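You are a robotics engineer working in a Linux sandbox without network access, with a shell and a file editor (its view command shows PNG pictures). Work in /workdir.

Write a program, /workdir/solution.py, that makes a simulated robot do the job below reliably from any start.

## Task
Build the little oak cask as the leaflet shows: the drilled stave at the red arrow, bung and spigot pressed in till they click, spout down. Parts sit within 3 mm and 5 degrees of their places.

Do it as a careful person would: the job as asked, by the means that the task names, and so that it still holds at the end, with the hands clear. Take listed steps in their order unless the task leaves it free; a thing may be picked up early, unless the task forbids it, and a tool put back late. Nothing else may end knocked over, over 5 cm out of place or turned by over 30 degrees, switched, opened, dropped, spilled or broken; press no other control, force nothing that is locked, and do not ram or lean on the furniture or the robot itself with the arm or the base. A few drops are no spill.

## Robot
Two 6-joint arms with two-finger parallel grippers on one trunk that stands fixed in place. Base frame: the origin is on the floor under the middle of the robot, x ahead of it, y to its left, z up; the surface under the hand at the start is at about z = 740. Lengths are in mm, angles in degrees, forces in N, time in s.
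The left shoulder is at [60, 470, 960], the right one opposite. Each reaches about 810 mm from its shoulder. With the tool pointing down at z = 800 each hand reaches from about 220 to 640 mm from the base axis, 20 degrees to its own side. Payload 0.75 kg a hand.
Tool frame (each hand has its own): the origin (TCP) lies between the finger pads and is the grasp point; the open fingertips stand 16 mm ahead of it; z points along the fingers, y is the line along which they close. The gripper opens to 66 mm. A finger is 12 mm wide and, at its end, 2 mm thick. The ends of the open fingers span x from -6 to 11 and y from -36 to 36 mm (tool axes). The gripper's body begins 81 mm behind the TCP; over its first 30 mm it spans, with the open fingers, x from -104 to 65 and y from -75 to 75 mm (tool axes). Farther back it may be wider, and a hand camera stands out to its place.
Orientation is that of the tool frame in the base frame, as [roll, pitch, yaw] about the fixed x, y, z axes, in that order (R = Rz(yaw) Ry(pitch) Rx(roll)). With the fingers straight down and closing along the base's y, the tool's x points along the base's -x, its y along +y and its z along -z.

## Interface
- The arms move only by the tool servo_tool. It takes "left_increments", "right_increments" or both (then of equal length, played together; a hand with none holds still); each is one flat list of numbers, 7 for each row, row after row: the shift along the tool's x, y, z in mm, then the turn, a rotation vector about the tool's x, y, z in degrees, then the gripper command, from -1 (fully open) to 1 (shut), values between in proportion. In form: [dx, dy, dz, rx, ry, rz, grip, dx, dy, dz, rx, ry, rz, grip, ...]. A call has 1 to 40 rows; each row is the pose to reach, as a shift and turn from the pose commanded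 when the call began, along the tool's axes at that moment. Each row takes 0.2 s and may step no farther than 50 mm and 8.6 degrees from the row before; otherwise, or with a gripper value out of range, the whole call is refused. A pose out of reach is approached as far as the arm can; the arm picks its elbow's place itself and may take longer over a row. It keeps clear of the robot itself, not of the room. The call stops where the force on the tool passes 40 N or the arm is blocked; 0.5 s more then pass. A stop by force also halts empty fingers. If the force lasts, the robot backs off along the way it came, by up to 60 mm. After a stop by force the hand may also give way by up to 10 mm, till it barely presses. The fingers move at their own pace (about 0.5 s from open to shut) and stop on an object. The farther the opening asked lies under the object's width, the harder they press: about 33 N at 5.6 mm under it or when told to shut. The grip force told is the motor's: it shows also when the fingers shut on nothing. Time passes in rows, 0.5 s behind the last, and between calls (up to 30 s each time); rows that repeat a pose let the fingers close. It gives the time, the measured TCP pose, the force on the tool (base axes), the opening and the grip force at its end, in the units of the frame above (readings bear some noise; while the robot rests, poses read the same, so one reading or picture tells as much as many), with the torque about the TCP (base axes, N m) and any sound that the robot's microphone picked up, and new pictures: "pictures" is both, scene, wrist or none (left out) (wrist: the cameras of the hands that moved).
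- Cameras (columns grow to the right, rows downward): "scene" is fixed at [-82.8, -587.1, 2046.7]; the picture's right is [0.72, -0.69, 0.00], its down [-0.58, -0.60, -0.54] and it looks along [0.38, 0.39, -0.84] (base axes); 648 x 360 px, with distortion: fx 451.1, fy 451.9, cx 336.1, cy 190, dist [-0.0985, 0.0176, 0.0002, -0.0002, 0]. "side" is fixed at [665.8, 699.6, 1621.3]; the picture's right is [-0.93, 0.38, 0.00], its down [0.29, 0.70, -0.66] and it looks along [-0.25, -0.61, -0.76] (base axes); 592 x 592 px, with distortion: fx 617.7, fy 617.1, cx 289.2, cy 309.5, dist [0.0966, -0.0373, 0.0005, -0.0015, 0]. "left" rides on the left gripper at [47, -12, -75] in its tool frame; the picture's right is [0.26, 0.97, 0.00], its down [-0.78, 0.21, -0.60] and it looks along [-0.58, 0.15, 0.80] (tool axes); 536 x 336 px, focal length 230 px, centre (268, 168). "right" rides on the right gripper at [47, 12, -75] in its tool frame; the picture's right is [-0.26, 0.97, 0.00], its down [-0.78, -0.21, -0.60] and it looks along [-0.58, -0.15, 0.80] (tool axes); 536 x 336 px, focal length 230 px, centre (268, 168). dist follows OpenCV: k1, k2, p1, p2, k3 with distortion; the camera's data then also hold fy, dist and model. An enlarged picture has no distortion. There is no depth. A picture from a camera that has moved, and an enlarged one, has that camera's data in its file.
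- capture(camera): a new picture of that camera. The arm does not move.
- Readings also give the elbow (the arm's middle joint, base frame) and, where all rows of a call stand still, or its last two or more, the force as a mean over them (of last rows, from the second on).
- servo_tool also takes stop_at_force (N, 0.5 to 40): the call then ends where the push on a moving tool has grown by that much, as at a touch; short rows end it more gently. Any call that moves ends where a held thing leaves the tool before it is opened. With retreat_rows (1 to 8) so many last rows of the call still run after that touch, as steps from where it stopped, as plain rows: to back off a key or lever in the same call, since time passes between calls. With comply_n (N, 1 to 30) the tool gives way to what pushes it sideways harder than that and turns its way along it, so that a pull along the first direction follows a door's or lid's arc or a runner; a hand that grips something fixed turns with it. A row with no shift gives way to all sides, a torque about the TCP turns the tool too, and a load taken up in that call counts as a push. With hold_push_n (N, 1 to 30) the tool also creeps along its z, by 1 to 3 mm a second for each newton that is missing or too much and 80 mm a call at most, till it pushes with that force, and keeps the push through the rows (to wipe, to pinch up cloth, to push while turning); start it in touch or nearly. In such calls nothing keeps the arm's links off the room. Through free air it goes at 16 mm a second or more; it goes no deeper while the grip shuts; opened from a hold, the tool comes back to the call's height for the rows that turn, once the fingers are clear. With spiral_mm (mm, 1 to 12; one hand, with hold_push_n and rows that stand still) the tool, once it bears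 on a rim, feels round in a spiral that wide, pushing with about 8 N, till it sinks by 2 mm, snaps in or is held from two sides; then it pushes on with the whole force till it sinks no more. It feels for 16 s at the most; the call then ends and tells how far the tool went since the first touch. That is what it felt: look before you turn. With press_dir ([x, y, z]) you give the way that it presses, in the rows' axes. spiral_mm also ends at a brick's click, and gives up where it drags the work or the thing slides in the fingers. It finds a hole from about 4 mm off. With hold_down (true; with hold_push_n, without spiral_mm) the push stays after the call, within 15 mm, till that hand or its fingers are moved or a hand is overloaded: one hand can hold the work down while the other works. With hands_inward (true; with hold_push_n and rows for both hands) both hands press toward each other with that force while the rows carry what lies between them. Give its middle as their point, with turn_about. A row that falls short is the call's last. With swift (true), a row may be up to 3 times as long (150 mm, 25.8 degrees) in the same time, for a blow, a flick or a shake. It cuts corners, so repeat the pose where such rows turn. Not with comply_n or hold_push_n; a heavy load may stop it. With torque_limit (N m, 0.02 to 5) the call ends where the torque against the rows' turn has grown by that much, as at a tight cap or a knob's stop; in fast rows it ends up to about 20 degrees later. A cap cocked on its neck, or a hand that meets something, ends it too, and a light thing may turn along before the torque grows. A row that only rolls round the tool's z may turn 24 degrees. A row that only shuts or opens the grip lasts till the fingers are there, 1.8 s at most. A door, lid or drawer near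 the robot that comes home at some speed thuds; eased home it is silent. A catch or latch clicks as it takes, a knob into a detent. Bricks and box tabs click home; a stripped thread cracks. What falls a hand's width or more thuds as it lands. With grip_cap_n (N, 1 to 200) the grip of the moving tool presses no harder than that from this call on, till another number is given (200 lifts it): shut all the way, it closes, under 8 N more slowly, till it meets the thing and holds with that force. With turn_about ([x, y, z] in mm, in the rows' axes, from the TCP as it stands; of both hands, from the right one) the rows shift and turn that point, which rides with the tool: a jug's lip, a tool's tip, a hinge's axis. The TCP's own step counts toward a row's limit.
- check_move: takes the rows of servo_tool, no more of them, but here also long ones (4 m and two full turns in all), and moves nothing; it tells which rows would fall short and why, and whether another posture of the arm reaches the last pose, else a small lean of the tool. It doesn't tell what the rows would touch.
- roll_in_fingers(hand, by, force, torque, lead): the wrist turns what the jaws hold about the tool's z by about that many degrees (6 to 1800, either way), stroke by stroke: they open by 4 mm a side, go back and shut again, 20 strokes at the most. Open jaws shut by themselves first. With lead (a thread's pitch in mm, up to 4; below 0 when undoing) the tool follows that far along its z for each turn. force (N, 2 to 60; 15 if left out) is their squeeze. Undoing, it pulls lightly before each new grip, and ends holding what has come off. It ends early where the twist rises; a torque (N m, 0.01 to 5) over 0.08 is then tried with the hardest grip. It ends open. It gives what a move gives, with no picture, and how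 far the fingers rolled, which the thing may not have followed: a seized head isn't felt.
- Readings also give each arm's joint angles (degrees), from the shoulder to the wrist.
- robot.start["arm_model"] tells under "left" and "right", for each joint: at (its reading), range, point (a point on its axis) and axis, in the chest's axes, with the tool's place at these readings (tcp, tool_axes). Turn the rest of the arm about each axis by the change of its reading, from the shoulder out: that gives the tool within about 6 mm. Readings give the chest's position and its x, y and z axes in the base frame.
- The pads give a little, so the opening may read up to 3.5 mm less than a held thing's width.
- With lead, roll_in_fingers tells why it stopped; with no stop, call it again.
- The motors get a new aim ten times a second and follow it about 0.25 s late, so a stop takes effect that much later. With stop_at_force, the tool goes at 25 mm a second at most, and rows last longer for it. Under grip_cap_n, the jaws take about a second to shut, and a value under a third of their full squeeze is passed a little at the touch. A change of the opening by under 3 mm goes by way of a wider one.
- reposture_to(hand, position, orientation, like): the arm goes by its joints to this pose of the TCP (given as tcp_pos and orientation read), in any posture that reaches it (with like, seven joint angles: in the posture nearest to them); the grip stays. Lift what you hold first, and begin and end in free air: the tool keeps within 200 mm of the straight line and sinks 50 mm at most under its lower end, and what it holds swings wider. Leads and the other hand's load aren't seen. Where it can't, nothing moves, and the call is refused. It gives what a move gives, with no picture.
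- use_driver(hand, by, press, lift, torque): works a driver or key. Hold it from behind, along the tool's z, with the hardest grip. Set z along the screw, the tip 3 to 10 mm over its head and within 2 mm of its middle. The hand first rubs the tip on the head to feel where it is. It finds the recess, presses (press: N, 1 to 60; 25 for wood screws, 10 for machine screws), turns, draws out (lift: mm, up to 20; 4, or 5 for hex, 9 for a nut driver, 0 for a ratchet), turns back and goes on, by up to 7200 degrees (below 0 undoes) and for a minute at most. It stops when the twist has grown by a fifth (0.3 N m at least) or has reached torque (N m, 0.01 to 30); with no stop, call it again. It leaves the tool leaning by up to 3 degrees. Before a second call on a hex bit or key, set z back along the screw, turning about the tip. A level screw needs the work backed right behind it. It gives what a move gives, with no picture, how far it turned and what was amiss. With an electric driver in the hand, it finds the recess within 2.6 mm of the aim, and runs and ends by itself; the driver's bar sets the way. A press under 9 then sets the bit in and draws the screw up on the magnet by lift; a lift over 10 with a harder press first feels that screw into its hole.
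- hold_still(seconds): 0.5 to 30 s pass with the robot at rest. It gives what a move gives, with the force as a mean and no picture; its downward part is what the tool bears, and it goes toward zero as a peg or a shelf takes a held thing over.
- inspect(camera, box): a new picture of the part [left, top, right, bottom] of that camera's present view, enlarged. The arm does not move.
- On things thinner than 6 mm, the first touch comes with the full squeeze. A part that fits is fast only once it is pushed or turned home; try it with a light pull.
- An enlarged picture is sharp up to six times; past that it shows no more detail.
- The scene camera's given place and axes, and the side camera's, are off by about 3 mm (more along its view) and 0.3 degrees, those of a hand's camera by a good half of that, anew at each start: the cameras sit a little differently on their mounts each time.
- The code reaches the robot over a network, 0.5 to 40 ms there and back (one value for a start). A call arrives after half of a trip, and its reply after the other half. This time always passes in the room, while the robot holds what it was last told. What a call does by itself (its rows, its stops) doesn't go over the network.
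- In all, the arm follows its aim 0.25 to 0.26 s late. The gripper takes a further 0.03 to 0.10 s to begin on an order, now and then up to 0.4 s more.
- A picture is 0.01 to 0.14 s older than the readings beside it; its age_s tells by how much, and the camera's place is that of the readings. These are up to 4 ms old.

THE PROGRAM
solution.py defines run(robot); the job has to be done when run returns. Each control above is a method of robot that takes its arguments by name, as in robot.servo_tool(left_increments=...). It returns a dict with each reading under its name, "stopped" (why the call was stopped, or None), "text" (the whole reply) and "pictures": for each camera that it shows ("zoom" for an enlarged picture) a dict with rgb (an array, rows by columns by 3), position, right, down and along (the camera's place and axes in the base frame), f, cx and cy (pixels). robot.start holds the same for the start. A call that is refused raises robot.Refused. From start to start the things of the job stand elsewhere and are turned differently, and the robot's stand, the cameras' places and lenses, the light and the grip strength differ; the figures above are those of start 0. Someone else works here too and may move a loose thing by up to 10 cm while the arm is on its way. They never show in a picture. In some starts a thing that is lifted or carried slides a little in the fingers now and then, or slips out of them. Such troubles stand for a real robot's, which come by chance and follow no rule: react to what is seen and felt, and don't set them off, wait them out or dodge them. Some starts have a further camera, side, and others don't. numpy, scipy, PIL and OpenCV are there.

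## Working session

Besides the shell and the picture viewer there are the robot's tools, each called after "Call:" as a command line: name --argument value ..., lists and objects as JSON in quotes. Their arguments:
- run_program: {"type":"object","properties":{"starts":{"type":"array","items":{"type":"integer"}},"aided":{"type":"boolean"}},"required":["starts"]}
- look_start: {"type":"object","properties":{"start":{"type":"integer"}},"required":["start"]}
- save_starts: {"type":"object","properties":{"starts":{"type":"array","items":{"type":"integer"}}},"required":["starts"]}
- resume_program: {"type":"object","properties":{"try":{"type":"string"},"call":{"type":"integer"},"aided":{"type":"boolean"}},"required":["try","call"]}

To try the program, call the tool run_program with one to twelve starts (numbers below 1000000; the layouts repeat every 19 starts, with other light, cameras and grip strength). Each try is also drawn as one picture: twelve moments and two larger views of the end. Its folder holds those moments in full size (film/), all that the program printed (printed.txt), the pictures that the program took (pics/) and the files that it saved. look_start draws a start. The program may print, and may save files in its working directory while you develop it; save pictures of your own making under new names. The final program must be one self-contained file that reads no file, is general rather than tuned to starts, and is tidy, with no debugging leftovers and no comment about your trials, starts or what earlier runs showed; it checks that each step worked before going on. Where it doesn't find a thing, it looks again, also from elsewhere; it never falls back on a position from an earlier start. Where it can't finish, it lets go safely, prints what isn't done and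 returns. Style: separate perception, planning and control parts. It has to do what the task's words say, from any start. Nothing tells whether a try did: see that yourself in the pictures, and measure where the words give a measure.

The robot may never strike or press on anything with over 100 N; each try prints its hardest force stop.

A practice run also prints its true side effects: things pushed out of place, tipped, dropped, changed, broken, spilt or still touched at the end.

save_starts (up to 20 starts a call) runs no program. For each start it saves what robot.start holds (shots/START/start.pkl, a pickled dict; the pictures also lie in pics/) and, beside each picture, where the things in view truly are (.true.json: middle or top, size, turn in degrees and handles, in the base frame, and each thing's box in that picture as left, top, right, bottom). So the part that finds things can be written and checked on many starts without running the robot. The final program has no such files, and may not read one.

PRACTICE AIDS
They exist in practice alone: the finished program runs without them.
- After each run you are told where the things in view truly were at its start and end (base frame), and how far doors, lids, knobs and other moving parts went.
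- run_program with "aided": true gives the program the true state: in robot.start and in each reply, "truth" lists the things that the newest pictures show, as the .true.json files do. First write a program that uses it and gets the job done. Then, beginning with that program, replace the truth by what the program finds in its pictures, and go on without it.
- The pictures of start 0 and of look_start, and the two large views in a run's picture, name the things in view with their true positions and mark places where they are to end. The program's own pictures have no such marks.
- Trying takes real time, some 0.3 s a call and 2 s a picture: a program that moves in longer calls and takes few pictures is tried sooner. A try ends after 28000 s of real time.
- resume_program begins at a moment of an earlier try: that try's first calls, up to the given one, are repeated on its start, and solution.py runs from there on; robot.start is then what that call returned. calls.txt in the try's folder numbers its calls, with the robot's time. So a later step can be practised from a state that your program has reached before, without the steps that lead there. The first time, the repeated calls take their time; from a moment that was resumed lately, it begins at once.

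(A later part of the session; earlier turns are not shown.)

```bash
cd /workdir && cat src/e_world.py src/f_find.py
```

```text
# ======================================================================================
# Perception: one Kalman filter over the arms' errors, the cameras' mounts and all things.
# ======================================================================================

FIXED_CAMERAS = ("scene", "side")


def doubt(mm, degrees):
    """The covariance of a twist, from one size or three for its shift and for its turn."""
    return np.diag(np.r_[np.broadcast_to(mm, 3), np.broadcast_to(degrees, 3)] ** 2.0)


IN_FRONT, IN_FRONT_DOUBT = pose([520, 0, 740 - TABLE_LEVEL]), doubt([50, 70, 4], [0.1, 0.1, 2])


def camera_pose(picture):
    return frame(picture["position"], picture["along"], picture["down"])


def hand_bodies(hand, tool, opening):
    return [Body(hand, PALM, tool),
            *[Body(hand, FINGERS[side], tool @ pose(side * opening / 2 * Y)) for side in (1, -1)]]


def arm_bodies(hand, tool, elbow, opening):
    """The palm, the two fingers, the forearm and the upper arm."""
    wrist = apply(tool, -HAND_LENGTH * Z)
    sideways = np.cross(Z, wrist - SHOULDER[hand])
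    return hand_bodies(hand, tool, opening) + [Body(hand, LIMB, frame(elbow, wrist - elbow, sideways)),
                                               Body(hand, LIMB, frame(SHOULDER[hand], elbow - SHOULDER[hand], sideways))]


class Thing(Body):
    """A body whose pose is estimated: against the kit, or in the hand that holds it."""

    def __init__(self, name, shape, slot):
        super().__init__(name, shape, np.eye(4))
        self.slot, self.anchor, self.holder = slot, np.eye(4), None


class World:
    def __init__(self, start):
        self.state, self.spread = np.zeros(0), np.zeros((0, 0))
        self.things, self.joints, self.opening = [], {}, {}
        self.arm_slots = {hand: self._new_slot(np.diag(ARM_ERROR_SIZE ** 2)) for hand in HANDS}
        self.mounts = dict(CAMERA_MOUNT)
        self.camera_slots = {hand: self._new_slot(doubt(1.7, 0.2)) for hand in HANDS}
        for name in FIXED_CAMERAS:
            if name in start["pictures"]:
                self.mounts[name] = camera_pose(start["pictures"][name])
                self.camera_slots[name] = self._new_slot(doubt([3, 3, 6], 0.3))
        self.free_slots = []
        self.kit = Thing("kit", KIT, self._new_slot(IN_FRONT_DOUBT))
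        self.kit.anchor = IN_FRONT
        self.things.append(self.kit)
        self.read(start)

    def _new_slot(self, spread):
        self.state = np.r_[self.state, np.zeros(len(spread))]
        self.spread = block_diag(self.spread, spread)
        return np.arange(len(self.state) - len(spread), len(self.state))

    def read(self, reply):
        """Take in new readings. A joint that has moved lies anywhere in its play again."""
        for hand in HANDS:
            axes = Rotation.from_euler("xyz", reply[hand + "_orientation"], degrees=True).as_matrix()
            joints = backward(hand, pose(reply[hand + "_tcp_pos"], axes))
            if hand in self.joints:
                play = self.arm_slots[hand][PLAY]
                kept = np.exp(-np.abs(joints - self.joints[hand]) / 1.5)
                self.state[play] *= kept
                self.spread[play] *= kept[:, None]
                self.spread[:, play] *= kept
                self.spread[play, play] += ARM_ERROR_SIZE[PLAY] ** 2 * (1 - kept ** 2)
            self.joints[hand], self.opening[hand] = joints, reply[hand + "_gripper_width"]
        self._refresh()

    def reach(self, hand, joints):
        """Where the tool and the elbow truly are at these readings."""
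        return forward(hand, joints, self.state[self.arm_slots[hand]])

    def posture(self, hand, tool):
        """The readings at which the tool truly has this pose."""
        errors = self.state[self.arm_slots[hand]]
        aim = pose(-errors[SHIFT]) @ tool
        for _ in range(2):
            joints = backward(hand, aim) - errors[OFFSET] - errors[PLAY]
            aim = aim @ inv(forward(hand, joints, errors)[0]) @ tool
        return backward(hand, aim) - errors[OFFSET] - errors[PLAY]

    def tool(self, hand, state=None):
        state = self.state if state is None else state
        return forward(hand, self.joints[hand], state[..., self.arm_slots[hand]])[0]

    def mount(self, name, state=None):
        twist = (self.state if state is None else state)[..., self.camera_slots[name]]
        return self.mounts[name] @ pose(twist[..., :3], rot(twist[..., 3:]))

    def camera(self, name, state=None):
        return self.tool(name, state) @ self.mount(name, state) if name in HANDS else self.mount(name, state)

    def _pose_of(self, thing, state):
        twist = state[..., thing.slot]
        if thing.holder:
            return self.tool(thing.holder, state) @ nudged(pose(PAD), twist) @ pose(-PAD) @ thing.anchor
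        placed = thing.shape.nudged(thing.anchor, twist)
        return placed if thing is self.kit else self._pose_of(self.kit, state) @ placed

    def _refresh(self):
        for thing in self.things:
            thing.pose = self._pose_of(thing, self.state)

    def on_kit(self, at):
        """A pose as it reads in the kit's frame."""
        return inv(self.kit.pose) @ at

    def add(self, name, shape, at, spread):
        thing = Thing(name, shape, self.free_slots.pop() if self.free_slots else self._new_slot(spread))
        self.things.append(thing)
        self.put(thing, at, spread)
        return thing

    def forget(self, thing):
        self.things.remove(thing)
        self.free_slots.append(thing.slot)

    def put(self, thing, at, spread, holder=None):
        """Start afresh on a thing. The doubt of a held one is about the pads, in the tool's axes."""
        thing.holder, thing.anchor = holder, inv(self.tool(holder) if holder else self.kit.pose) @ at
        self.state[thing.slot] = self.spread[thing.slot] = self.spread[:, thing.slot] = 0
        self.loosen(thing, spread)
        self._refresh()

    def loosen(self, thing, spread):
        self.spread[np.ix_(thing.slot, thing.slot)] += spread

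    def held_by(self, hand):
        return [thing for thing in self.things if thing.holder == hand]

    def arm(self, hand):
        return arm_bodies(hand, *self.reach(hand, self.joints[hand]), self.opening[hand])

    def in_the_way(self, name):
        """The parts of the robot that can hide things from this camera."""
        return [body for hand in HANDS for body in self.arm(hand)
                if hand != name or body.shape in FINGERS.values()]

    def view(self, name, picture):
        return View(picture, self.camera(name), self.in_the_way(name))

    def measure(self, name, view, thing, sure=(4.0, 0.3, 1.5), **search):
        """Find a thing in the view just taken by this camera, and learn from it if it is clear."""
        others = [other for other in self.things if other is not thing]
        noise, ray = doubt(0.15, 0.08), thing.centre - view.eye
        noise[:3, :3] += np.outer(ray, ray) * (0 if thing is self.kit else 0.003) ** 2
        return self._measure(name, view, thing, lambda state: self._pose_of(thing, state),
                             others, sure, noise, search)

    def measure_fingers(self, hand, view):
        """Learn where the camera sits on the hand from the open fingers in its view."""
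        view = copy.copy(view)
        view.occluders = []
        return self._measure(hand, view, Body(hand, OPEN_FINGERS, self.tool(hand)),
                             lambda state: self.tool(hand, state), [], (8.0, 0.35, 2.0), doubt(0.5, 0.5), {})

    def _measure(self, name, view, body, pose_of, others, sure, noise, search):
        camera, start = self.camera(name), pose_of(self.state)

        def seeming_twist(state):
            return body.shape.twist(start, camera @ inv(self.camera(name, state)) @ pose_of(state))

        slopes = seeming_twist(self.state + 0.01 * np.eye(len(self.state))).T / 0.01
        expected = slopes @ self.spread @ slopes.T + noise
        view.pose = camera
        fit = locate([view], body, expected, others, **search)
        if np.any(np.array([fit.score, fit.share, fit.lead]) < sure):
            return None
        gain = self.spread @ slopes.T @ np.linalg.inv(expected)
        seen, change = body.shape.twist(start, fit.pose), np.zeros(len(self.state))
        for _ in range(3):
            change = gain @ (seen - seeming_twist(self.state + change) + slopes @ change)
        self.state += change
        self.spread -= gain @ (expected - fit.spread) @ gain.T
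        self.spread = (self.spread + self.spread.T) / 2
        self._refresh()
        view.pose, view.occluders = self.camera(name), self.in_the_way(name)
        return fit

    def doubt_between(self, thing, point, other):
        """The covariance of a point that rides on a thing, as placed in the other's frame."""
        def place(state):
            return apply(inv(self._pose_of(other, state)) @ self._pose_of(thing, state), point)

        slopes = (place(self.state + 0.01 * np.eye(len(self.state))) - place(self.state)).T / 0.01
        return slopes @ self.spread @ slopes.T


# ======================================================================================
# Perception: finding parts whose place is not known, from several views.
# ======================================================================================

WORK_SPACE = np.array([[TABLE_EDGE - 4, -560, TABLE_LEVEL + 3], [330, 640, 220]])
STRAIGHT_EDGE = Shape(marks=[(np.array([-40 * Z, 40 * Z]), np.array([X, -X]))],
                      blocks=[box(-1, 1, -1, 1, -40, 40)], spacing=7)
LENGTHWISE = (np.abs(STAVE.tangents[:, 2]) > 0.9) & ~STAVE.rounded
STAVE_WAIST = np.flatnonzero(LENGTHWISE & (np.abs(STAVE.points[:, 2] - 75) < 55))[::7]
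STAVE_EDGES = np.r_[np.flatnonzero(LENGTHWISE)[::6], np.flatnonzero(np.abs(STAVE.tangents[:, 2]) < 0.9)[::3]]
STAVE_FLIPS = pose([-0.5, 0, 75]) @ turn(180 * np.array([0 * X, X, Y, Z])) @ pose([0.5, 0, -75])
STAVE_STRAY = np.array([1.3, 1.3, 1, 1.3, 1.3, 6])
HOOP_COLOURS = {"iron hoop": (-1.7, 0.35), "steel hoop": (-0.42, 0.17), "brass hoop": (-0.5, 1.4)}


def in_work_space(points):
    return ((points > WORK_SPACE[0]) & (points < WORK_SPACE[1])).all(-1)


def floor_heights(spots):
    """The height of the kit's topmost surface at each of these spots."""
    heights = np.full(len(spots), TABLE_LEVEL)
    for solid in KIT.solids:
        top = solid.corners[:, 2].max()
        heights[(solid.distance(np.c_[spots, np.full(len(spots), top - 1)]) < 0) & (heights < top)] = top
    return heights


def slides(reach):
    return pose(np.outer(np.arange(-reach, reach + 1, 2.5), Z))


def landmarks(shape, poses):
    """Numbers that lie close together for like poses."""
    return apply(poses, shape.centre + shape.radius * np.array([0.2 * X, 0.6 * Z, -0.6 * Z])).reshape(-1, 9)


def line_coordinates(middles, directions):
    """Numbers that lie close together for pieces of the same line."""
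    squares = directions[:, :, None] * directions[:, None, :]
    return np.c_[middles - 0.85 * directions * dot(middles - middles.mean(0), directions)[:, None],
                 45 * squares.reshape(-1, 9)]


def shade_score(views, body, others):
    """How well the light and the dark patches of a body are borne out."""
    points, normals, shades = np.split(body.shape.patches, [3, 6], 1)
    points, normals, score = apply(body.pose, points), normals @ body.pose[:3, :3].T, 0.0
    for view in views:
        seen = (dot(unit(view.eye - points), normals) > 0.25) & view.shows(points, others)
        score += view.lightness(view.project(points[seen])) @ shades[seen, 0]
    return score


def hoop_metal(views, body, others):
    """Which hoop has the lightness and the warmth of this one's wall."""
    outward = circle(1, 0, 36)
    points = apply(body.pose, body.shape.centre + outward * (body.shape.corners[:, 0].max() - 1))
    colours = [np.zeros((1, 2))]
    for view in views:
        steep = np.abs(dot(unit(view.eye - points), outward @ body.pose[:3, :3].T))
        u, v = np.round(view.project(points[(steep > 0.35) & view.shows(points, others)])).astype(int).T
        red, green, blue = (view.rgb[v, u] + 8.0).T
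        colours.append(np.log(np.c_[green / view.middle_shade, red / blue]))
    colour = np.median(np.vstack(colours), 0)
    return min(HOOP_COLOURS, key=lambda name: norm(colour - HOOP_COLOURS[name]))


def drilled_score(views, at, others):
    """How clearly a stave at this pose shows the tap hole and its ring."""
    return refine(views, Body("", TAP_HOLE_ONLY, at), at, doubt(0.6, 0.2), others, (3,)).score


class Search:
    """Views in the kit's frame, with the edges wiped out that the robot and known things explain."""

    def __init__(self, views, known):
        self.views, self.known = views, []
        self.maps = [self._uncovered_ridges(view) for view in views]
        for body in known:
            self.explain(body)

    @staticmethod
    def _uncovered_ridges(view):
        pixels = np.stack(np.meshgrid(*[np.arange(2, size, 4) for size in view.size]), -1)
        covered = hidden_by(view.occluders, view.eye, view.eye + 2000 * view.rays(pixels), 1.5)
        clear = cv2.resize((~covered).astype(np.uint8), tuple(view.size), interpolation=cv2.INTER_NEAREST)
        return np.clip(view.ridge_maps(1.3) * (200 * clear), -127, 127).astype(np.int8)

    def explain(self, body):
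        for view, maps in zip(self.views, self.maps):
            outline = Outline(view, body, self.known)
            pixels, normals, _ = outline.linearise(body.pose)
            reach = 0.7 * body.shape.spacing * view.focal / norm(apply(body.pose, outline.points) - view.eye)
            along = normals[:, ::-1] * [-1, 1] * reach[:, None]
            strokes = np.round(np.stack([pixels - along, pixels + along], 1)).astype(np.int32)
            for k, ridges in enumerate(maps):
                near = strokes[(outline.directions - k + 1) % 8 <= 2]
                cv2.polylines(ridges.view(np.uint8), list(near), False, 0, 4)
        self.known.append(body)

    def blurred(self):
        """The same search, more forgiving of poses that are a little off."""
        other = copy.copy(self)
        other.maps = [np.array([cv2.GaussianBlur(2 * ridges.astype(np.int16), (0, 0), 2.2) for ridges in maps])
                      for maps in self.maps]
        return other

    def sweep(self, shape, poses, chosen):
        """How much unexplained edge the chosen points of a shape meet at each pose."""
        if len(poses) > 1500:
            return np.concatenate([self.sweep(shape, part, chosen)
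                                   for part in np.array_split(poses, len(poses) // 1500 + 1)])
        points, tangents, normal1, normal2 = (rows[chosen].astype(np.float32) for rows in (
            shape.points, shape.tangents, shape.normal1, shape.normal2))
        scores = np.zeros(len(poses), np.float32)
        for view, maps in zip(self.views, self.maps):
            local = (inv(view.pose) @ poses).astype(np.float32)
            eyes = inv(local)[:, :3, 3].astype(np.float32)
            front1, front2 = (eyes @ normal.T > dot(normal, points) for normal in (normal1, normal2))
            facing = (front1 | front2) & ~(shape.rounded[chosen] & front1 & front2)
            x, y, z = (local[:, k, :3] @ points.T + local[:, k, 3:] for k in range(3))
            dx, dy, dz = (local[:, k, :3] @ tangents.T for k in range(3))
            z = np.maximum(z, 10)
            x, y = x / z, y / z
            length, direction = cv2.cartToPolar(y * dz - dy, dx - x * dz)
            u, v = (np.clip(a * view.focal + (middle + 0.5), 0, size - 1).astype(np.int32)
                    for a, middle, size in zip((x, y), view.middle.tolist(), view.size.tolist()))
            layer = (direction * (8 / np.pi) + 0.5).astype(np.int32) % 8
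            met = maps.ravel().take((layer * maps.shape[1] + v) * maps.shape[2] + u)
            scores += dot(met * facing, np.minimum(length * view.focal / z, 1))
        return scores / 200

    def best_variant(self, shape, poses, changes, chosen):
        """For each pose, the best one that these changes make of it, and its score."""
        tried = poses[:, None] @ changes
        scores = self.sweep(shape, tried.reshape(-1, 4, 4), chosen).reshape(len(poses), -1)
        return tried[np.arange(len(poses)), scores.argmax(1)], scores.max(1)

    def climb(self, shape, poses, chosen, stray, samples=40):
        """Move each pose to a better one nearby."""
        random = np.random.default_rng(0)
        for scale in (1, 0.65, 0.4):
            twists = np.vstack([np.zeros(6), scale * stray * random.normal(size=(samples, 6))])
            poses, scores = self.best_variant(shape, poses, shape.nudged(np.eye(4), twists), chosen)
        return poses, scores

    def overlap(self, shape, poses):
        """How deep the shape lies in the known things at each pose."""
        return np.maximum(-clearance(CORES.get(shape, shape), poses, self.known, 0.0), 0)

    def fit(self, shape, start):
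        fit = refine(self.views, Body("", shape, start), start, doubt(3, 4), self.known, (4, 3))
        fit.score += shade_score(self.views, Body("", shape, fit.pose), self.known)
        fit.score -= 8 * max(self.overlap(shape, fit.pose[None])[0] - 3, 0) ** 2
        fit.score *= in_work_space(apply(fit.pose, shape.centre))
        return fit

    def _segments(self, view, maps):
        """The rays through the ends of a view's unexplained straight edges."""
        grey = cv2.convertScaleAbs(np.log(view.rgb[..., 1:].mean(-1) + 25), alpha=105, beta=-338)
        found = cv2.createLineSegmentDetector().detect(grey)[0]
        ends = np.zeros((0, 2, 2)) if found is None else found.reshape(-1, 2, 2)
        along = ends[:, 1] - ends[:, 0]
        directions = np.round(np.arctan2(along[:, 0], -along[:, 1]) / np.pi * 8).astype(int) % 8
        spots = ends[:, None, 0] + along[:, None] * np.linspace(0.1, 0.9, 9)[:, None]
        u, v = np.clip(spots + 0.5, 0, view.size - 1).astype(int).T
        worth = maps[directions, v, u].mean(0) * (norm(along) - 10)
        return view.rays(ends[[k for k in np.argsort(-worth)[:110] if worth[k] > 0 and norm(along[k]) > 10]])

    def lines(self, most):
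        """Straight edges in space, no longer than a stave, as poses with z along them."""
        segments = [(view.eye, self._segments(view, maps)) for view, maps in zip(self.views, self.maps)]
        middles, directions = [0 * Z], [Z]
        for (eye_a, rays_a), (eye_b, rays_b) in itertools.combinations(segments, 2):
            plane_a, plane_b = (unit(np.cross(rays[:, 0], rays[:, 1])) for rays in (rays_a, rays_b))
            a, b = np.nonzero(np.abs(plane_a @ plane_b.T) < 0.98)
            depth_a = (plane_b[b] @ (eye_b - eye_a))[:, None] / dot(rays_a[a], plane_b[b, None])
            depth_b = (plane_a[a] @ (eye_a - eye_b))[:, None] / dot(rays_b[b], plane_a[a, None])
            ends = np.concatenate([eye_a + rays_a[a] * depth_a[..., None],
                                   eye_b + rays_b[b] * depth_b[..., None]], 1)
            along = unit(ends[:, 1] - ends[:, 0])
            places = dot(ends - ends[:, :1], along[:, None])
            shared = np.minimum(places[:, 2:].max(1), places[:, 1]) - np.maximum(places[:, 2:].min(1), 0)
            good = ((shared > 18) & (np.ptp(places, axis=1) < 175) & (depth_a > 0).all(1)
                    & (depth_b > 0).all(1) & in_work_space(ends.mean(1)))
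            middles.append((ends[:, 0] + along * (places.min(1) + places.max(1))[:, None] / 2)[good])
            directions.append(along[good])
        middles, directions = np.vstack(middles), np.vstack(directions)
        poses = frame(middles, directions, [0.48, 0.6, 0.64])
        scores = self.sweep(STRAIGHT_EDGE, poses, slice(None))
        return poses[distinct(line_coordinates(middles, directions), scores, 5, most)]

    def stave_candidates(self, most):
        """Staves laid along the straight edges, and staves that stand in the racks."""
        lines = self.lines(25 * most + 150)
        rolls = turn(np.outer(np.arange(0, 360, 12), Z))
        rolled = [self.best_variant(STAVE, lines, np.vstack([rolls @ pose([-x, y, -75]),
                                                            rolls @ pose([-x, -y, -75])]), STAVE_WAIST)
                  for x, y in ((STAVE_INSIDE, 14.2), (3.5, 17.6))]
        poses, scores = map(np.concatenate, zip(*rolled))
        poses = poses[distinct(landmarks(STAVE, poses), scores, 10, 14 * most + 60)]
        poses = self.climb(STAVE, poses, STAVE_WAIST, STAVE_STRAY)[0]
        poses = self.best_variant(STAVE, poses, np.vstack([slides(55), slides(55) @ STAVE_FLIPS[1]]), STAVE_EDGES)[0]
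        leans = np.array([turn([sideways, lean, 0]) @ turn(way * Z)
                          for way in (0, 180) for lean in range(-7, 8) for sideways in (-2, 0, 2)])
        racked = self.best_variant(STAVE, pose(RACK_SLOTS), leans, STAVE_EDGES)[0]
        return np.vstack([poses[in_work_space(apply(poses, STAVE.centre))], racked])

    def fit_stave(self, start):
        """Fit a stave either end first and either face up."""
        poses = start @ STAVE_FLIPS
        for _ in range(2):
            poses = self.climb(STAVE, poses, STAVE_EDGES, STAVE_STRAY, 60)[0]
            poses, scores = self.best_variant(STAVE, poses, slides(20), STAVE_EDGES)
        fits = [self.fit(STAVE, at) for at in poses[scores >= scores.max() - 0.25 * abs(scores.max())]]
        return max(fits, key=lambda fit: fit.score)

    def staves(self, wanted):
        """Up to so many staves, the clearest first; each that is found helps to find the next."""
        found = []
        for least in (65, 48, 48):
            pool, misses, before = self.stave_candidates(wanted - len(found)), 0, len(found)
            while len(found) < wanted and misses < 6:
                pool = pool[self.overlap(STAVE, pool) < 7]
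                if not len(pool):
                    break
                best = pool[self.sweep(STAVE, pool, STAVE_EDGES).argmax()]
                pool = pool[norm(landmarks(STAVE, pool) - landmarks(STAVE, best)) > 20]
                fit = self.fit_stave(best)
                if fit.score > least:
                    found.append(fit)
                    self.explain(Body("stave", STAVE, fit.pose))
                else:
                    misses += 1
            if len(found) == wanted or (len(found) == before and least < 50):
                break
        return found

    def resting(self, shape, attitudes, zone, most=6):
        """Likely poses of a part that rests within a zone of the kit, turned in one of these ways."""
        spots = np.stack(np.meshgrid(*[np.arange(low, high, 4.0) for low, high in zone.T]), -1).reshape(-1, 2)
        spots = np.c_[spots, floor_heights(spots)]
        attitudes = attitudes @ pose(-shape.centre)
        attitudes = pose(np.outer(-apply(attitudes, shape.corners)[..., 2].min(1), Z)) @ attitudes
        points = np.flatnonzero(~shape.rounded | (shape.radius > 30))
        coarse, few = self.blurred(), points[::len(points) // 50 + 1]
        poses, scores = map(np.concatenate, zip(*[
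            coarse.best_variant(shape, pose(part), attitudes, few)
            for part in np.array_split(spots, len(spots) * len(attitudes) // 20000 + 1)]))
        poses = poses[distinct(apply(poses, shape.centre), scores, 8, 8 * most)]
        stray = np.r_[2, 2, 3, np.full(3, np.clip(300 / shape.radius, 4, 12))]
        poses = coarse.climb(shape, poses, few, stray)[0]
        poses, scores = self.climb(shape, poses, np.arange(0, len(shape.points), len(shape.points) // 150 + 1), stray / 2)
        return poses[distinct(apply(poses, shape.centre), scores, shape.radius / 2, most)]
```

```bash
cd /workdir && cat src/g1_plan.py src/g2_grips.py
```

```text
# ======================================================================================
# Planning: clearances, routes and viewpoints.
# ======================================================================================

FAR = 25.0
TRAVEL_CLEARANCE = 14.0
JOINT_COST = np.array([1, 1, 1, 0.5, 0.6, 0.35])
REST = {"left": np.array([-15.0, -30, 105, 0, 85, 0]), "right": np.array([15.0, -30, 105, 0, 85, 0])}


def clearance(shape, poses, obstacles, far=FAR):
    """For each pose of a shape, its least distance from the obstacles, up to far."""
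    least = np.full(len(poses), far)
    middles = apply(poses, shape.centre)
    for obstacle in obstacles:
        near = np.flatnonzero(norm(middles - obstacle.centre) < shape.radius + obstacle.shape.radius + far)
        if not len(near):
            continue
        relative = inv(obstacle.pose) @ poses[near]
        for piece in shape.bulk:
            centres = apply(relative, piece.centre)
            for solid in obstacle.shape.bulk:
                close = (solid.distance(centres) < piece.radius + least[near]) & (least[near] > -6)
                if close.any():
                    found = solid.distance(apply(relative[close], piece.skin)).min(1)
                    least[near[close]] = np.minimum(least[near[close]], found)
    return least


def hand_clearance(tools, opening, obstacles):
    """The room around a hand at each pose; its body has to keep farther off than its fingers."""
    fingers = [clearance(FINGERS[side], tools @ pose(np.multiply.outer(side * opening / 2, Y)), obstacles)
               for side in (1, -1)]
    return np.min([*fingers, clearance(PALM, tools, obstacles, FAR + 6) - 6], 0)


class Planner:
    def __init__(self, world):
        self.world = world
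        self.random = np.random.default_rng(1)
        self.keep_out = []

    def room(self, without=(), only_seen=False):
        """Everything that is in nobody's hand, and the space where unseen things may be."""
        seen = [thing for thing in self.world.things if thing.holder is None and thing not in without]
        return seen if only_seen else seen + self.keep_out

    def surroundings(self, hand, without=()):
        """The room, the other arm and what that holds."""
        return (self.room(without) + self.world.arm(OTHER[hand])
                + [thing for thing in self.world.held_by(OTHER[hand]) if thing not in without])

    def forearms(self, hand, joints):
        return arm_bodies(hand, *self.world.reach(hand, joints), 0)[3].pose

    def arm_clearance(self, hand, joints, obstacles, opening=None, laden=True):
        """The room around the arm and what it holds, in each of these postures."""
        world = self.world
        opening = world.opening[hand] if opening is None else opening
        tools = world.reach(hand, joints)[0]
        gaps = [hand_clearance(tools, opening, obstacles + [STAND]),
                clearance(LIMB, self.forearms(hand, joints), obstacles, FAR + 10) - 10]
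        gaps += [clearance(thing.shape, tools @ inv(world.tool(hand)) @ thing.pose, obstacles + [STAND])
                 for thing in world.held_by(hand) if laden]
        return np.min(gaps, 0)

    def line(self, hand, tools):
        """Postures that lead the tool straight through these poses, or None if there are none."""
        steps = []
        for a, b in zip([self.world.tool(hand), *tools], tools):
            mm, degrees = gap(a, b)
            count = int(max(mm / 12, degrees / 4)) + 1
            steps += list(nudged(a, np.outer(np.arange(1, count + 1) / count, twist_between(a, b))))
        joints = np.vstack([self.world.joints[hand], self.world.posture(hand, np.array(steps))])
        smooth = np.abs(np.diff(joints, axis=0)).max() < 25
        return joints[1:] if smooth and room_to_move(joints[1:]).min() > -4 else None

    def route(self, hand, goal, opening=None):
        """Postures that lead to the goal clear of everything, or None."""
        start, obstacles = self.world.joints[hand], self.surroundings(hand)
        ends = np.array([start, goal])
        tight = np.minimum(self.arm_clearance(hand, ends, obstacles, opening), TRAVEL_CLEARANCE) - 1.5
        end_tools = self.world.reach(hand, ends)[0]

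        def passable(a, b):
            steps = np.linspace(a, b, int(np.abs((b - a) * JOINT_COST).sum() / 2.5) + 3)
            away = norm(self.world.reach(hand, steps)[0][:, None, :3, 3] - end_tools[:, :3, 3])
            needed = np.minimum((tight + np.maximum(away - 15, 0) / 5).min(1), TRAVEL_CLEARANCE)
            return (self.arm_clearance(hand, steps, obstacles, opening) >= needed).all()

        if passable(start, goal):
            return ends[1:]
        backed = [pose(up * Z) @ tool @ pose(-back * Z) for tool in end_tools
                  for up, back in ((0, 50), (50, 0), (120, 0), (50, 70), (200, 0), (120, 120))]
        between = start + self.random.random((40, 1)) * (goal - start)
        between += self.random.normal([0, -18, 0, 0, 0, 0], [12, 14, 18, 20, 20, 25], (40, 6))
        stops = np.vstack([self.world.posture(hand, np.array(backed)), between, REST[hand]])
        stops = np.clip(stops, JOINT_LOW, JOINT_HIGH)
        stops = np.vstack([ends, stops[self.arm_clearance(hand, stops, obstacles, opening) >= tight.min()]])
        costs, known = norm((stops[:, None] - stops) * JOINT_COST) + 5, set()
        costs[0, 1] = costs[1, 0] = np.inf
        for _ in range(150):
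            before = dijkstra(costs, indices=1, return_predecessors=True)[1]
            if before[0] < 0:
                break
            way = [0]
            while way[-1] != 1:
                way.append(before[way[-1]])
            for a, b in zip(way, way[1:]):
                if (a, b) not in known and not passable(stops[a], stops[b]):
                    costs[a, b] = costs[b, a] = np.inf
                    break
                known.add((a, b))
            else:
                return stops[way[1:]]
        return None

    def viewpoint(self, hand, points, known, scenery, obstacles, distances, elevations, opening=FULL_OPENING):
        """The posture from which the hand's camera adds most to what is known of the points.

        known holds each point's information matrix. Returns (posture, gain) or None.
        """
        world, count = self.world, 2500
        weight = 1 / np.trace(known, axis1=1, axis2=2)
        targets = points[self.random.choice(len(points), count, p=weight / weight.sum())]
        steep = np.radians(self.random.uniform(*elevations, count))[:, None]
        looks = heading(self.random.uniform(-180, 180, count)) * np.cos(steep) - Z * np.sin(steep)
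        eyes = targets - looks * self.random.uniform(*distances, count)[:, None]
        in_picture = np.c_[self.random.uniform([-0.3, -0.5], [0.5, -0.05], (count, 2)), np.ones(count)]
        cameras = frame(eyes, looks, self.random.normal(size=(count, 3))) @ inv(frame(0 * Z, in_picture, Y))
        joints = world.posture(hand, cameras @ inv(world.mount(hand)))
        usable = np.flatnonzero(room_to_move(joints) > 3)[:300]
        joints, cameras = joints[usable], cameras[usable]
        local = apply(inv(cameras), points)
        seen = (np.abs(local[..., :2]) < local[..., 2:] * [1.05, 0.66]).all(-1)
        own = hand_bodies(hand, inv(world.mount(hand)), opening)[1:]
        own += [Body(hand, thing.shape, inv(world.camera(hand)) @ thing.pose) for thing in world.held_by(hand)]
        seen[seen] = ~hidden_by(own, np.zeros(3), local[seen], 2.0)
        eyes, spots = np.broadcast_arrays(cameras[:, None, :3, 3], points)
        seen[seen] = ~hidden_by(scenery, eyes[seen], spots[seen])
        gains = (np.linalg.slogdet(known + bearing_information(eyes, spots) * seen[..., None, None])[1]
                 - np.linalg.slogdet(known)[1]).mean(1)
        effort = norm((joints - world.joints[hand]) * JOINT_COST)
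        order = np.argsort(-gains * (1 - effort / 900))
        for batch in np.array_split(order, 8):
            if len(batch):
                free = batch[self.arm_clearance(hand, joints[batch], obstacles, opening) >= FAR]
                if len(free):
                    return joints[free[0]], gains[free[0]]
        return None


def bearing_information(eyes, points):
    """What a look from each eye tells of each point's place, in units of a look from 300 mm."""
    rays = points - eyes
    across = np.eye(3) - unit(rays)[..., None] * unit(rays)[..., None, :]
    return across * (300 / np.maximum(norm(rays), 150))[..., None, None] ** 2


# ======================================================================================
# Planning: how each part can be gripped, and the chain of grips from where it lies to its seat.
# ======================================================================================

TIP = 16.0
STAND_OFF = 60.0
JOINT_MARGIN = 3.0


@dataclass
class Grip:
    """The tool's pose in a part's frame, the width between the pads, and how unwelcome it is."""
    pose: np.ndarray
    width: float
    cost: float = 0.0
    hand: str = None
    family: int = None
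    opening: float = FULL_OPENING
    way_out: np.ndarray = None


def grips_about(contact, closing, width, depths=(10,), cost=0.0):
    """Grips from all sides that close along one line; depth is how far the fingertips pass it."""
    square = frame(contact, Z if abs(closing @ Z) < 0.9 else X, closing)
    return [Grip(square @ turn(side * Y) @ turn(flip * Z) @ pose([-PAD[0], 0, depth - TIP]), width,
                 cost + 0.12 * (max(depths) - depth))
            for side in range(0, 360, 15) for flip in (0, 180) for depth in depths]


def stave_grips():
    grips = []
    for height in (30, 58, 86, 110, 135, 142):
        radius = next(radius for radius, _, top in STAVE_STEPS if height < top)
        outside, corner = radius - SLOT_RADIUS, radius * heading(17.4) - SLOT_RADIUS * X
        grips += grips_about([(outside + STAVE_INSIDE) / 2, 0, height], X, outside - STAVE_INSIDE,
                             cost=0.3 * (height > 140))
        grips += grips_about([corner[0], 0, height], Y, 2 * corner[1], (7, 3, 0), 0.2 + 0.4 * (height > 140))
    return grips


class Kind:
    """What is common to parts of one sort: their shape, their grips and how they come to rest."""

    def __init__(self, shape, grips, rests=(), round_=False):
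        self.shape = shape
        self.spins = turn(np.outer(np.arange(0, 360, 15 if round_ else 360), Z))
        self.rests = np.array([turn(way * Z) @ turn(rest) for rest in rests
                               for way in range(0, 360, 360 if round_ and not np.any(rest % 180) else 20)])
        self._grips = grips

    @cached_property
    def grips(self):
        """Those grips in which only the pads touch the part, numbered by family."""
        tools = np.array([grip.pose for grip in self._grips])
        widths = np.array([grip.width for grip in self._grips])
        part = [Body("", Shape(blocks=[solid.corners for solid in self.shape.solids]), np.eye(4))]
        fits = hand_clearance(tools, widths + 5, part) > 0.5
        return [replace(grip, family=k) for k, grip in enumerate(itertools.compress(self._grips, fits))]

    def all_grips(self):
        return [replace(grip, pose=spin @ grip.pose) for spin in self.spins for grip in self.grips]


def hoop_kind(shape):
    radius, _, height = shape.corners.max(0)
    grips = [grip for grip in grips_about([radius - 1, 0, height - 3], X, 2.1, (6,)) if grip.pose[2, 2] < -0.3]
    return Kind(shape, grips, [0 * X], True)


KINDS = {
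    "stick": Kind(STICK, [grip for height in (25, 55, 85, 108) for grip in grips_about(height * Z, Y, 17.2, (8, 5))],
                  [90 * X], True),
    "tap stave": Kind(TAP_STAVE, stave_grips()),
    "stave": Kind(STAVE, stave_grips()),
    **{name: hoop_kind(shape) for name, shape in HOOPS.items()},
    "lid": Kind(LID, grips_about(17.5 * Z, Y, 40, (8, 5)), [0 * X, 180 * X], True),
    "bung": Kind(BUNG, grips_about(8 * Z, Y, 27.8, (8, 5)), [0 * X, 68 * X, 180 * X], True),
    "spigot": Kind(SPIGOT, grips_about([-21, 0, 1], Y, 15, (7, 4)) + grips_about([-15, 0, 7.1], Z, 29.1, (5, 2), 1),
                   [90 * X, -90 * X]),
}


@dataclass
class Seat:
    """Where a part belongs: its pose in the frame of its host, and how it gets there.

    It enters along way, with tip first, for a length of engage; before that it comes from aside.
    It may be let go short of the seat by any of shorts.
    """
    host: Thing
    goal: np.ndarray
    way: np.ndarray
    tip: np.ndarray
    engage: float
    shorts: tuple = (0,)
    aside: np.ndarray = field(default_factory=lambda: 0 * X)

    def at(self, height, aside=0.0):
        return self.host.pose @ self.goal @ pose(aside * self.aside - height * self.way)


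@dataclass
class Placing:
    """A way to seat a held part: how it is spun, where it is let go and how the hand leaves."""
    cost: float
    spin: np.ndarray
    short: float
    opening: float
    way_out: np.ndarray


def strain(joints):
    """A cost for postures near the joints' ends; infinite for those that can't be."""
    room = room_to_move(joints)
    return np.where(room > JOINT_MARGIN, 0.08 * np.maximum(14 - room, 0), np.inf)


class GripPlanner:
    def __init__(self, planner):
        self.planner, self.world = planner, planner.world
        random = np.random.default_rng(2)
        self.meetings = pose(random.uniform([310, -170, 880], [520, 170, 1080], (2000, 3)),
                             Rotation.random(2000, random).as_matrix())

    def _strain(self, hand, *tool_poses):
        """The worst strain over several stacks of tool poses; later stacks are tried where needed."""
        worst = np.zeros(len(tool_poses[0]))
        for tools in tool_poses:
            live = np.flatnonzero(np.isfinite(worst))
            if len(live):
                worst[live] = np.maximum(worst[live], strain(self.world.posture(hand, tools[live])))
        return worst

    def _open_hand(self, hand, tools, widths, thing, obstacles, margins):
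        """For a hand that comes to or leaves these poses: the cost, its opening and its way out."""
        best = np.full(len(tools), np.inf), np.zeros(len(tools)), np.zeros((len(tools), 3))
        back, firm = -tools[:, :3, 2], [body for body in obstacles if body.name != "kit"]
        level = [body for body in obstacles if body.name == "kit"]
        for margin, ways in itertools.product(margins, (back, unit(back + 2 * Z))):
            openings = np.minimum(widths + margin, FULL_OPENING)
            cost = (self._strain(hand, tools, pose(STAND_OFF * ways) @ tools)
                    + 0.08 * (margins[0] - margin) + 0.1 * (ways is not back))
            room = np.full(len(tools), FAR)
            for distance in (0, 8, 18, 35, STAND_OFF):
                live = np.flatnonzero(np.isfinite(cost) & (room > 0.8) & (cost < best[0]))
                if not len(live):
                    break
                moved, opening = pose(distance * ways[live]) @ tools[live], openings[live]
                room[live] = np.min([room[live], hand_clearance(moved, opening, firm) - distance / 20,
                                     hand_clearance(moved, opening, level) + 1.0,
                                     hand_clearance(moved, opening, [thing]) + 3], 0)
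            cost += np.where(room > 0.8, 0.3 * np.maximum(4 - room, 0), np.inf)
            better = cost < best[0]
            for kept, new in zip(best, (cost, openings, ways)):
                kept[better] = new[better]
        live = np.flatnonzero(np.isfinite(best[0]))
        if len(live):
            forearms = self.planner.forearms(hand, self.world.posture(hand, tools[live]))
            best[0][live[clearance(LIMB, forearms, obstacles) < 12]] = np.inf
        return best

    def is_pinned(self, thing):
        """Whether another part lies on this one."""
        others = [other for other in self.world.things if other.name in KINDS and other is not thing]
        room = clearance(thing.shape, pose(np.outer([0, 8, 16, 28, 45], Z)) @ thing.pose, others)
        return room[1:].min() < min(room[0], 0) - 2.5

    def ways_to_take(self, thing, shunned=()):
        grips = KINDS[thing.name].all_grips()
        tools, widths = thing.pose @ np.array([grip.pose for grip in grips]), np.array([g.width for g in grips])
        ways = []
        for hand in HANDS:
            lift = self._strain(hand, tools, pose(40 * Z) @ tools)
            live = np.flatnonzero(np.isfinite(lift) & (tools[:, 2, 2] < 0.3))
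            if len(live):
                found = self._open_hand(hand, tools[live], widths[live], thing,
                                        self.planner.room([thing], True) + [STAND], (18, 13, 8))
                ways += [replace(grips[k], hand=hand, opening=opening, way_out=way_out,
                                 cost=grips[k].cost + cost + lift[k] + 1.5 * shunned.count((hand, grips[k].family)))
                         for k, cost, opening, way_out in zip(live, *found) if np.isfinite(cost)]
        return ways

    def placings(self, hand, thing, grips, seat):
        """For each grip, the best way in which this hand can seat the part with it, or None."""
        spins = KINDS[thing.name].spins
        held = (spins[:, None] @ np.array([grip.pose for grip in grips])).reshape(-1, 4, 4)
        widths = np.tile([grip.width for grip in grips], len(spins))
        obstacles = self.planner.room([thing], True) + [STAND]
        coming = [seat.at(seat.engage + 25, 1) @ held, seat.at(seat.engage + 3, 1) @ held,
                  seat.at(seat.engage + 3) @ held]
        costs = self._strain(hand, *coming)
        for tools in coming:
            live = np.flatnonzero(np.isfinite(costs))
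            costs[live[hand_clearance(tools[live], widths[live], obstacles) < 3]] = np.inf
        best, live = [None] * len(grips), np.flatnonzero(np.isfinite(costs))
        for rank, short in enumerate(seat.shorts if len(live) else ()):
            found = self._open_hand(hand, seat.at(short) @ held[live], widths[live],
                                    Body("", thing.shape, seat.at(short)), obstacles, (12, 7))
            for k, cost, opening, way_out in zip(live, *found):
                cost, j = cost + costs[k] + 0.5 * rank, k % len(grips)
                if cost < (best[j].cost if best[j] else np.inf):
                    best[j] = Placing(cost, spins[k // len(grips)], short, opening, way_out)
        return best

    def ways_to_seat(self, thing, seat):
        """The grips, one of each family, from which a hand can seat the part."""
        grips = KINDS[thing.name].grips
        return [replace(grip, hand=hand, cost=grip.cost + placing.cost) for hand in HANDS
                for grip, placing in zip(grips, self.placings(hand, thing, grips, seat)) if placing]

    def _meeting_strain(self, shape, grip):
        tools = self.meetings @ pose(-shape.centre) @ grip.pose
        joints = backward(grip.hand, tools) - self.world.state[self.world.arm_slots[grip.hand]][OFFSET]
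        return strain(joints) + np.where(room_to_move(joints) > 8, 0, np.inf)

    @staticmethod
    def _room_between(giver, takers):
        """How far each taker's hand stays from the giver's, as the one comes and the other leaves."""
        tools, openings = np.array([grip.pose for grip in takers]), np.array([grip.width + 16 for grip in takers])
        return np.min([hand_clearance(tools @ pose(-b * Z), openings,
                                      hand_bodies("", giver.pose @ pose(-a * Z), giver.width + 14))
                       for a, b in ((0, 0), (0, 30), (30, 0))], 0)

    def meeting(self, thing, giver, taker, strains):
        """The pose at which the part can pass from one grip to the other, or None."""
        planner, world = self.planner, self.world
        costs = strains + (self.meetings[:, 2, 3] - 880) / 200
        parts = self.meetings[[k for k in np.argsort(costs)[:30] if np.isfinite(costs[k])]] @ pose(-thing.shape.centre)
        obstacles = planner.room([thing])
        for grip, back in itertools.product((giver, taker), (0, STAND_OFF)):
            if len(parts):
                joints = world.posture(grip.hand, parts @ grip.pose @ pose(-back * Z))
                parts = parts[(room_to_move(joints) > JOINT_MARGIN) & (clearance(thing.shape, parts, obstacles) > 24)
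                              & (planner.arm_clearance(grip.hand, joints, obstacles, FULL_OPENING, False) > 20)]
        for part in parts:
            giving = arm_bodies(giver.hand, *world.reach(giver.hand, world.posture(giver.hand, part @ giver.pose)), 40)
            taking = world.posture(taker.hand, part @ taker.pose @ pose(np.outer([0, -STAND_OFF], Z)))
            if (planner.arm_clearance(taker.hand, taking, giving[3:], FULL_OPENING, False).min() > 20
                    and clearance(LIMB, planner.forearms(taker.hand, taking), giving).min() > 24):
                return part
        return None

    def _passes(self, thing, givers, takers):
        """Yield (cost, giver, taker, strains) for the pairs of grips that may meet."""
        reach = {}

        def strains_of(grip):
            if id(grip) not in reach:
                reach[id(grip)] = self._meeting_strain(thing.shape, grip)
            return reach[id(grip)]

        for giver in givers:
            others = [taker for taker in takers if taker.hand != giver.hand]
            for taker, room in zip(others, self._room_between(giver, others) if others else ()):
                if room > 12:
                    strains = strains_of(giver) + strains_of(taker)
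                    count = np.isfinite(strains).sum()
                    if count:
                        yield 2 + 0.08 * (FAR - room) + 1 / count + strains.min(), giver, taker, strains

    def chain(self, thing, firsts, lasts):
        """The cheapest row of grips from one of the firsts to a family of the lasts.

        Returns (cost, first grip, the grip that takes over from it or None, where they meet) or None.
        """
        kind, last_cost = KINDS[thing.name], {(grip.hand, grip.family): grip.cost for grip in lasts}
        direct = [(grip.cost + last_cost[grip.hand, grip.family], grip, None, None)
                  for grip in firsts if (grip.hand, grip.family) in last_cost]
        best = min(direct, key=lambda plan: plan[0], default=None)
        if not firsts or not lasts or (best and best[0] < 2.5 + min(g.cost for g in firsts) + min(last_cost.values())):
            return best
        firsts, lasts = varied(firsts, 12), varied(lasts, 12)
        lasts = [replace(grip, pose=spin @ grip.pose) for grip in lasts for spin in kind.spins[::4]]
        plans = [(giver.cost + cost + taker.cost, giver, taker, strains)
                 for cost, giver, taker, strains in self._passes(thing, firsts, lasts)]
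        found = self._first_workable(thing, plans)
        if not found and not best:
            middles = [replace(grip, hand=hand) for hand in HANDS for grip in kind.all_grips() if grip.cost < 0.25]
            middles = [middles[k] for k in self.planner.random.permutation(len(middles))[:160]]
            onward = {}
            for cost, last, middle, strains in self._passes(thing, lasts, middles):
                if np.isfinite(strains).sum() > 3:
                    onward[id(middle)] = min(onward.get(id(middle), np.inf), cost + last.cost)
            plans = [(giver.cost + cost + taker.cost + onward[id(taker)], giver, taker, strains)
                     for cost, giver, taker, strains in self._passes(thing, firsts, [g for g in middles if id(g) in onward])]
            found = self._first_workable(thing, plans)
        return min(filter(None, (best, found)), key=lambda plan: plan[0], default=None)

    def _first_workable(self, thing, plans):
        for cost, giver, taker, strains in sorted(plans, key=lambda plan: plan[0])[:25]:
            part = self.meeting(thing, giver, taker, strains)
            if part is not None:
                return cost, giver, taker, part
        return None


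def varied(grips, most):
    """The cheapest grips of each hand, leaving out those much like a cheaper one."""
    chosen = []
    for hand in HANDS:
        own = [grip for grip in grips if grip.hand == hand]
        if own:
            places = apply(np.array([grip.pose for grip in own]), np.array([0 * X, -50 * Z, 30 * X])).reshape(-1, 9)
            chosen += [own[k] for k in distinct(places, -np.array([grip.cost for grip in own]), 24, most)]
    return chosen
```

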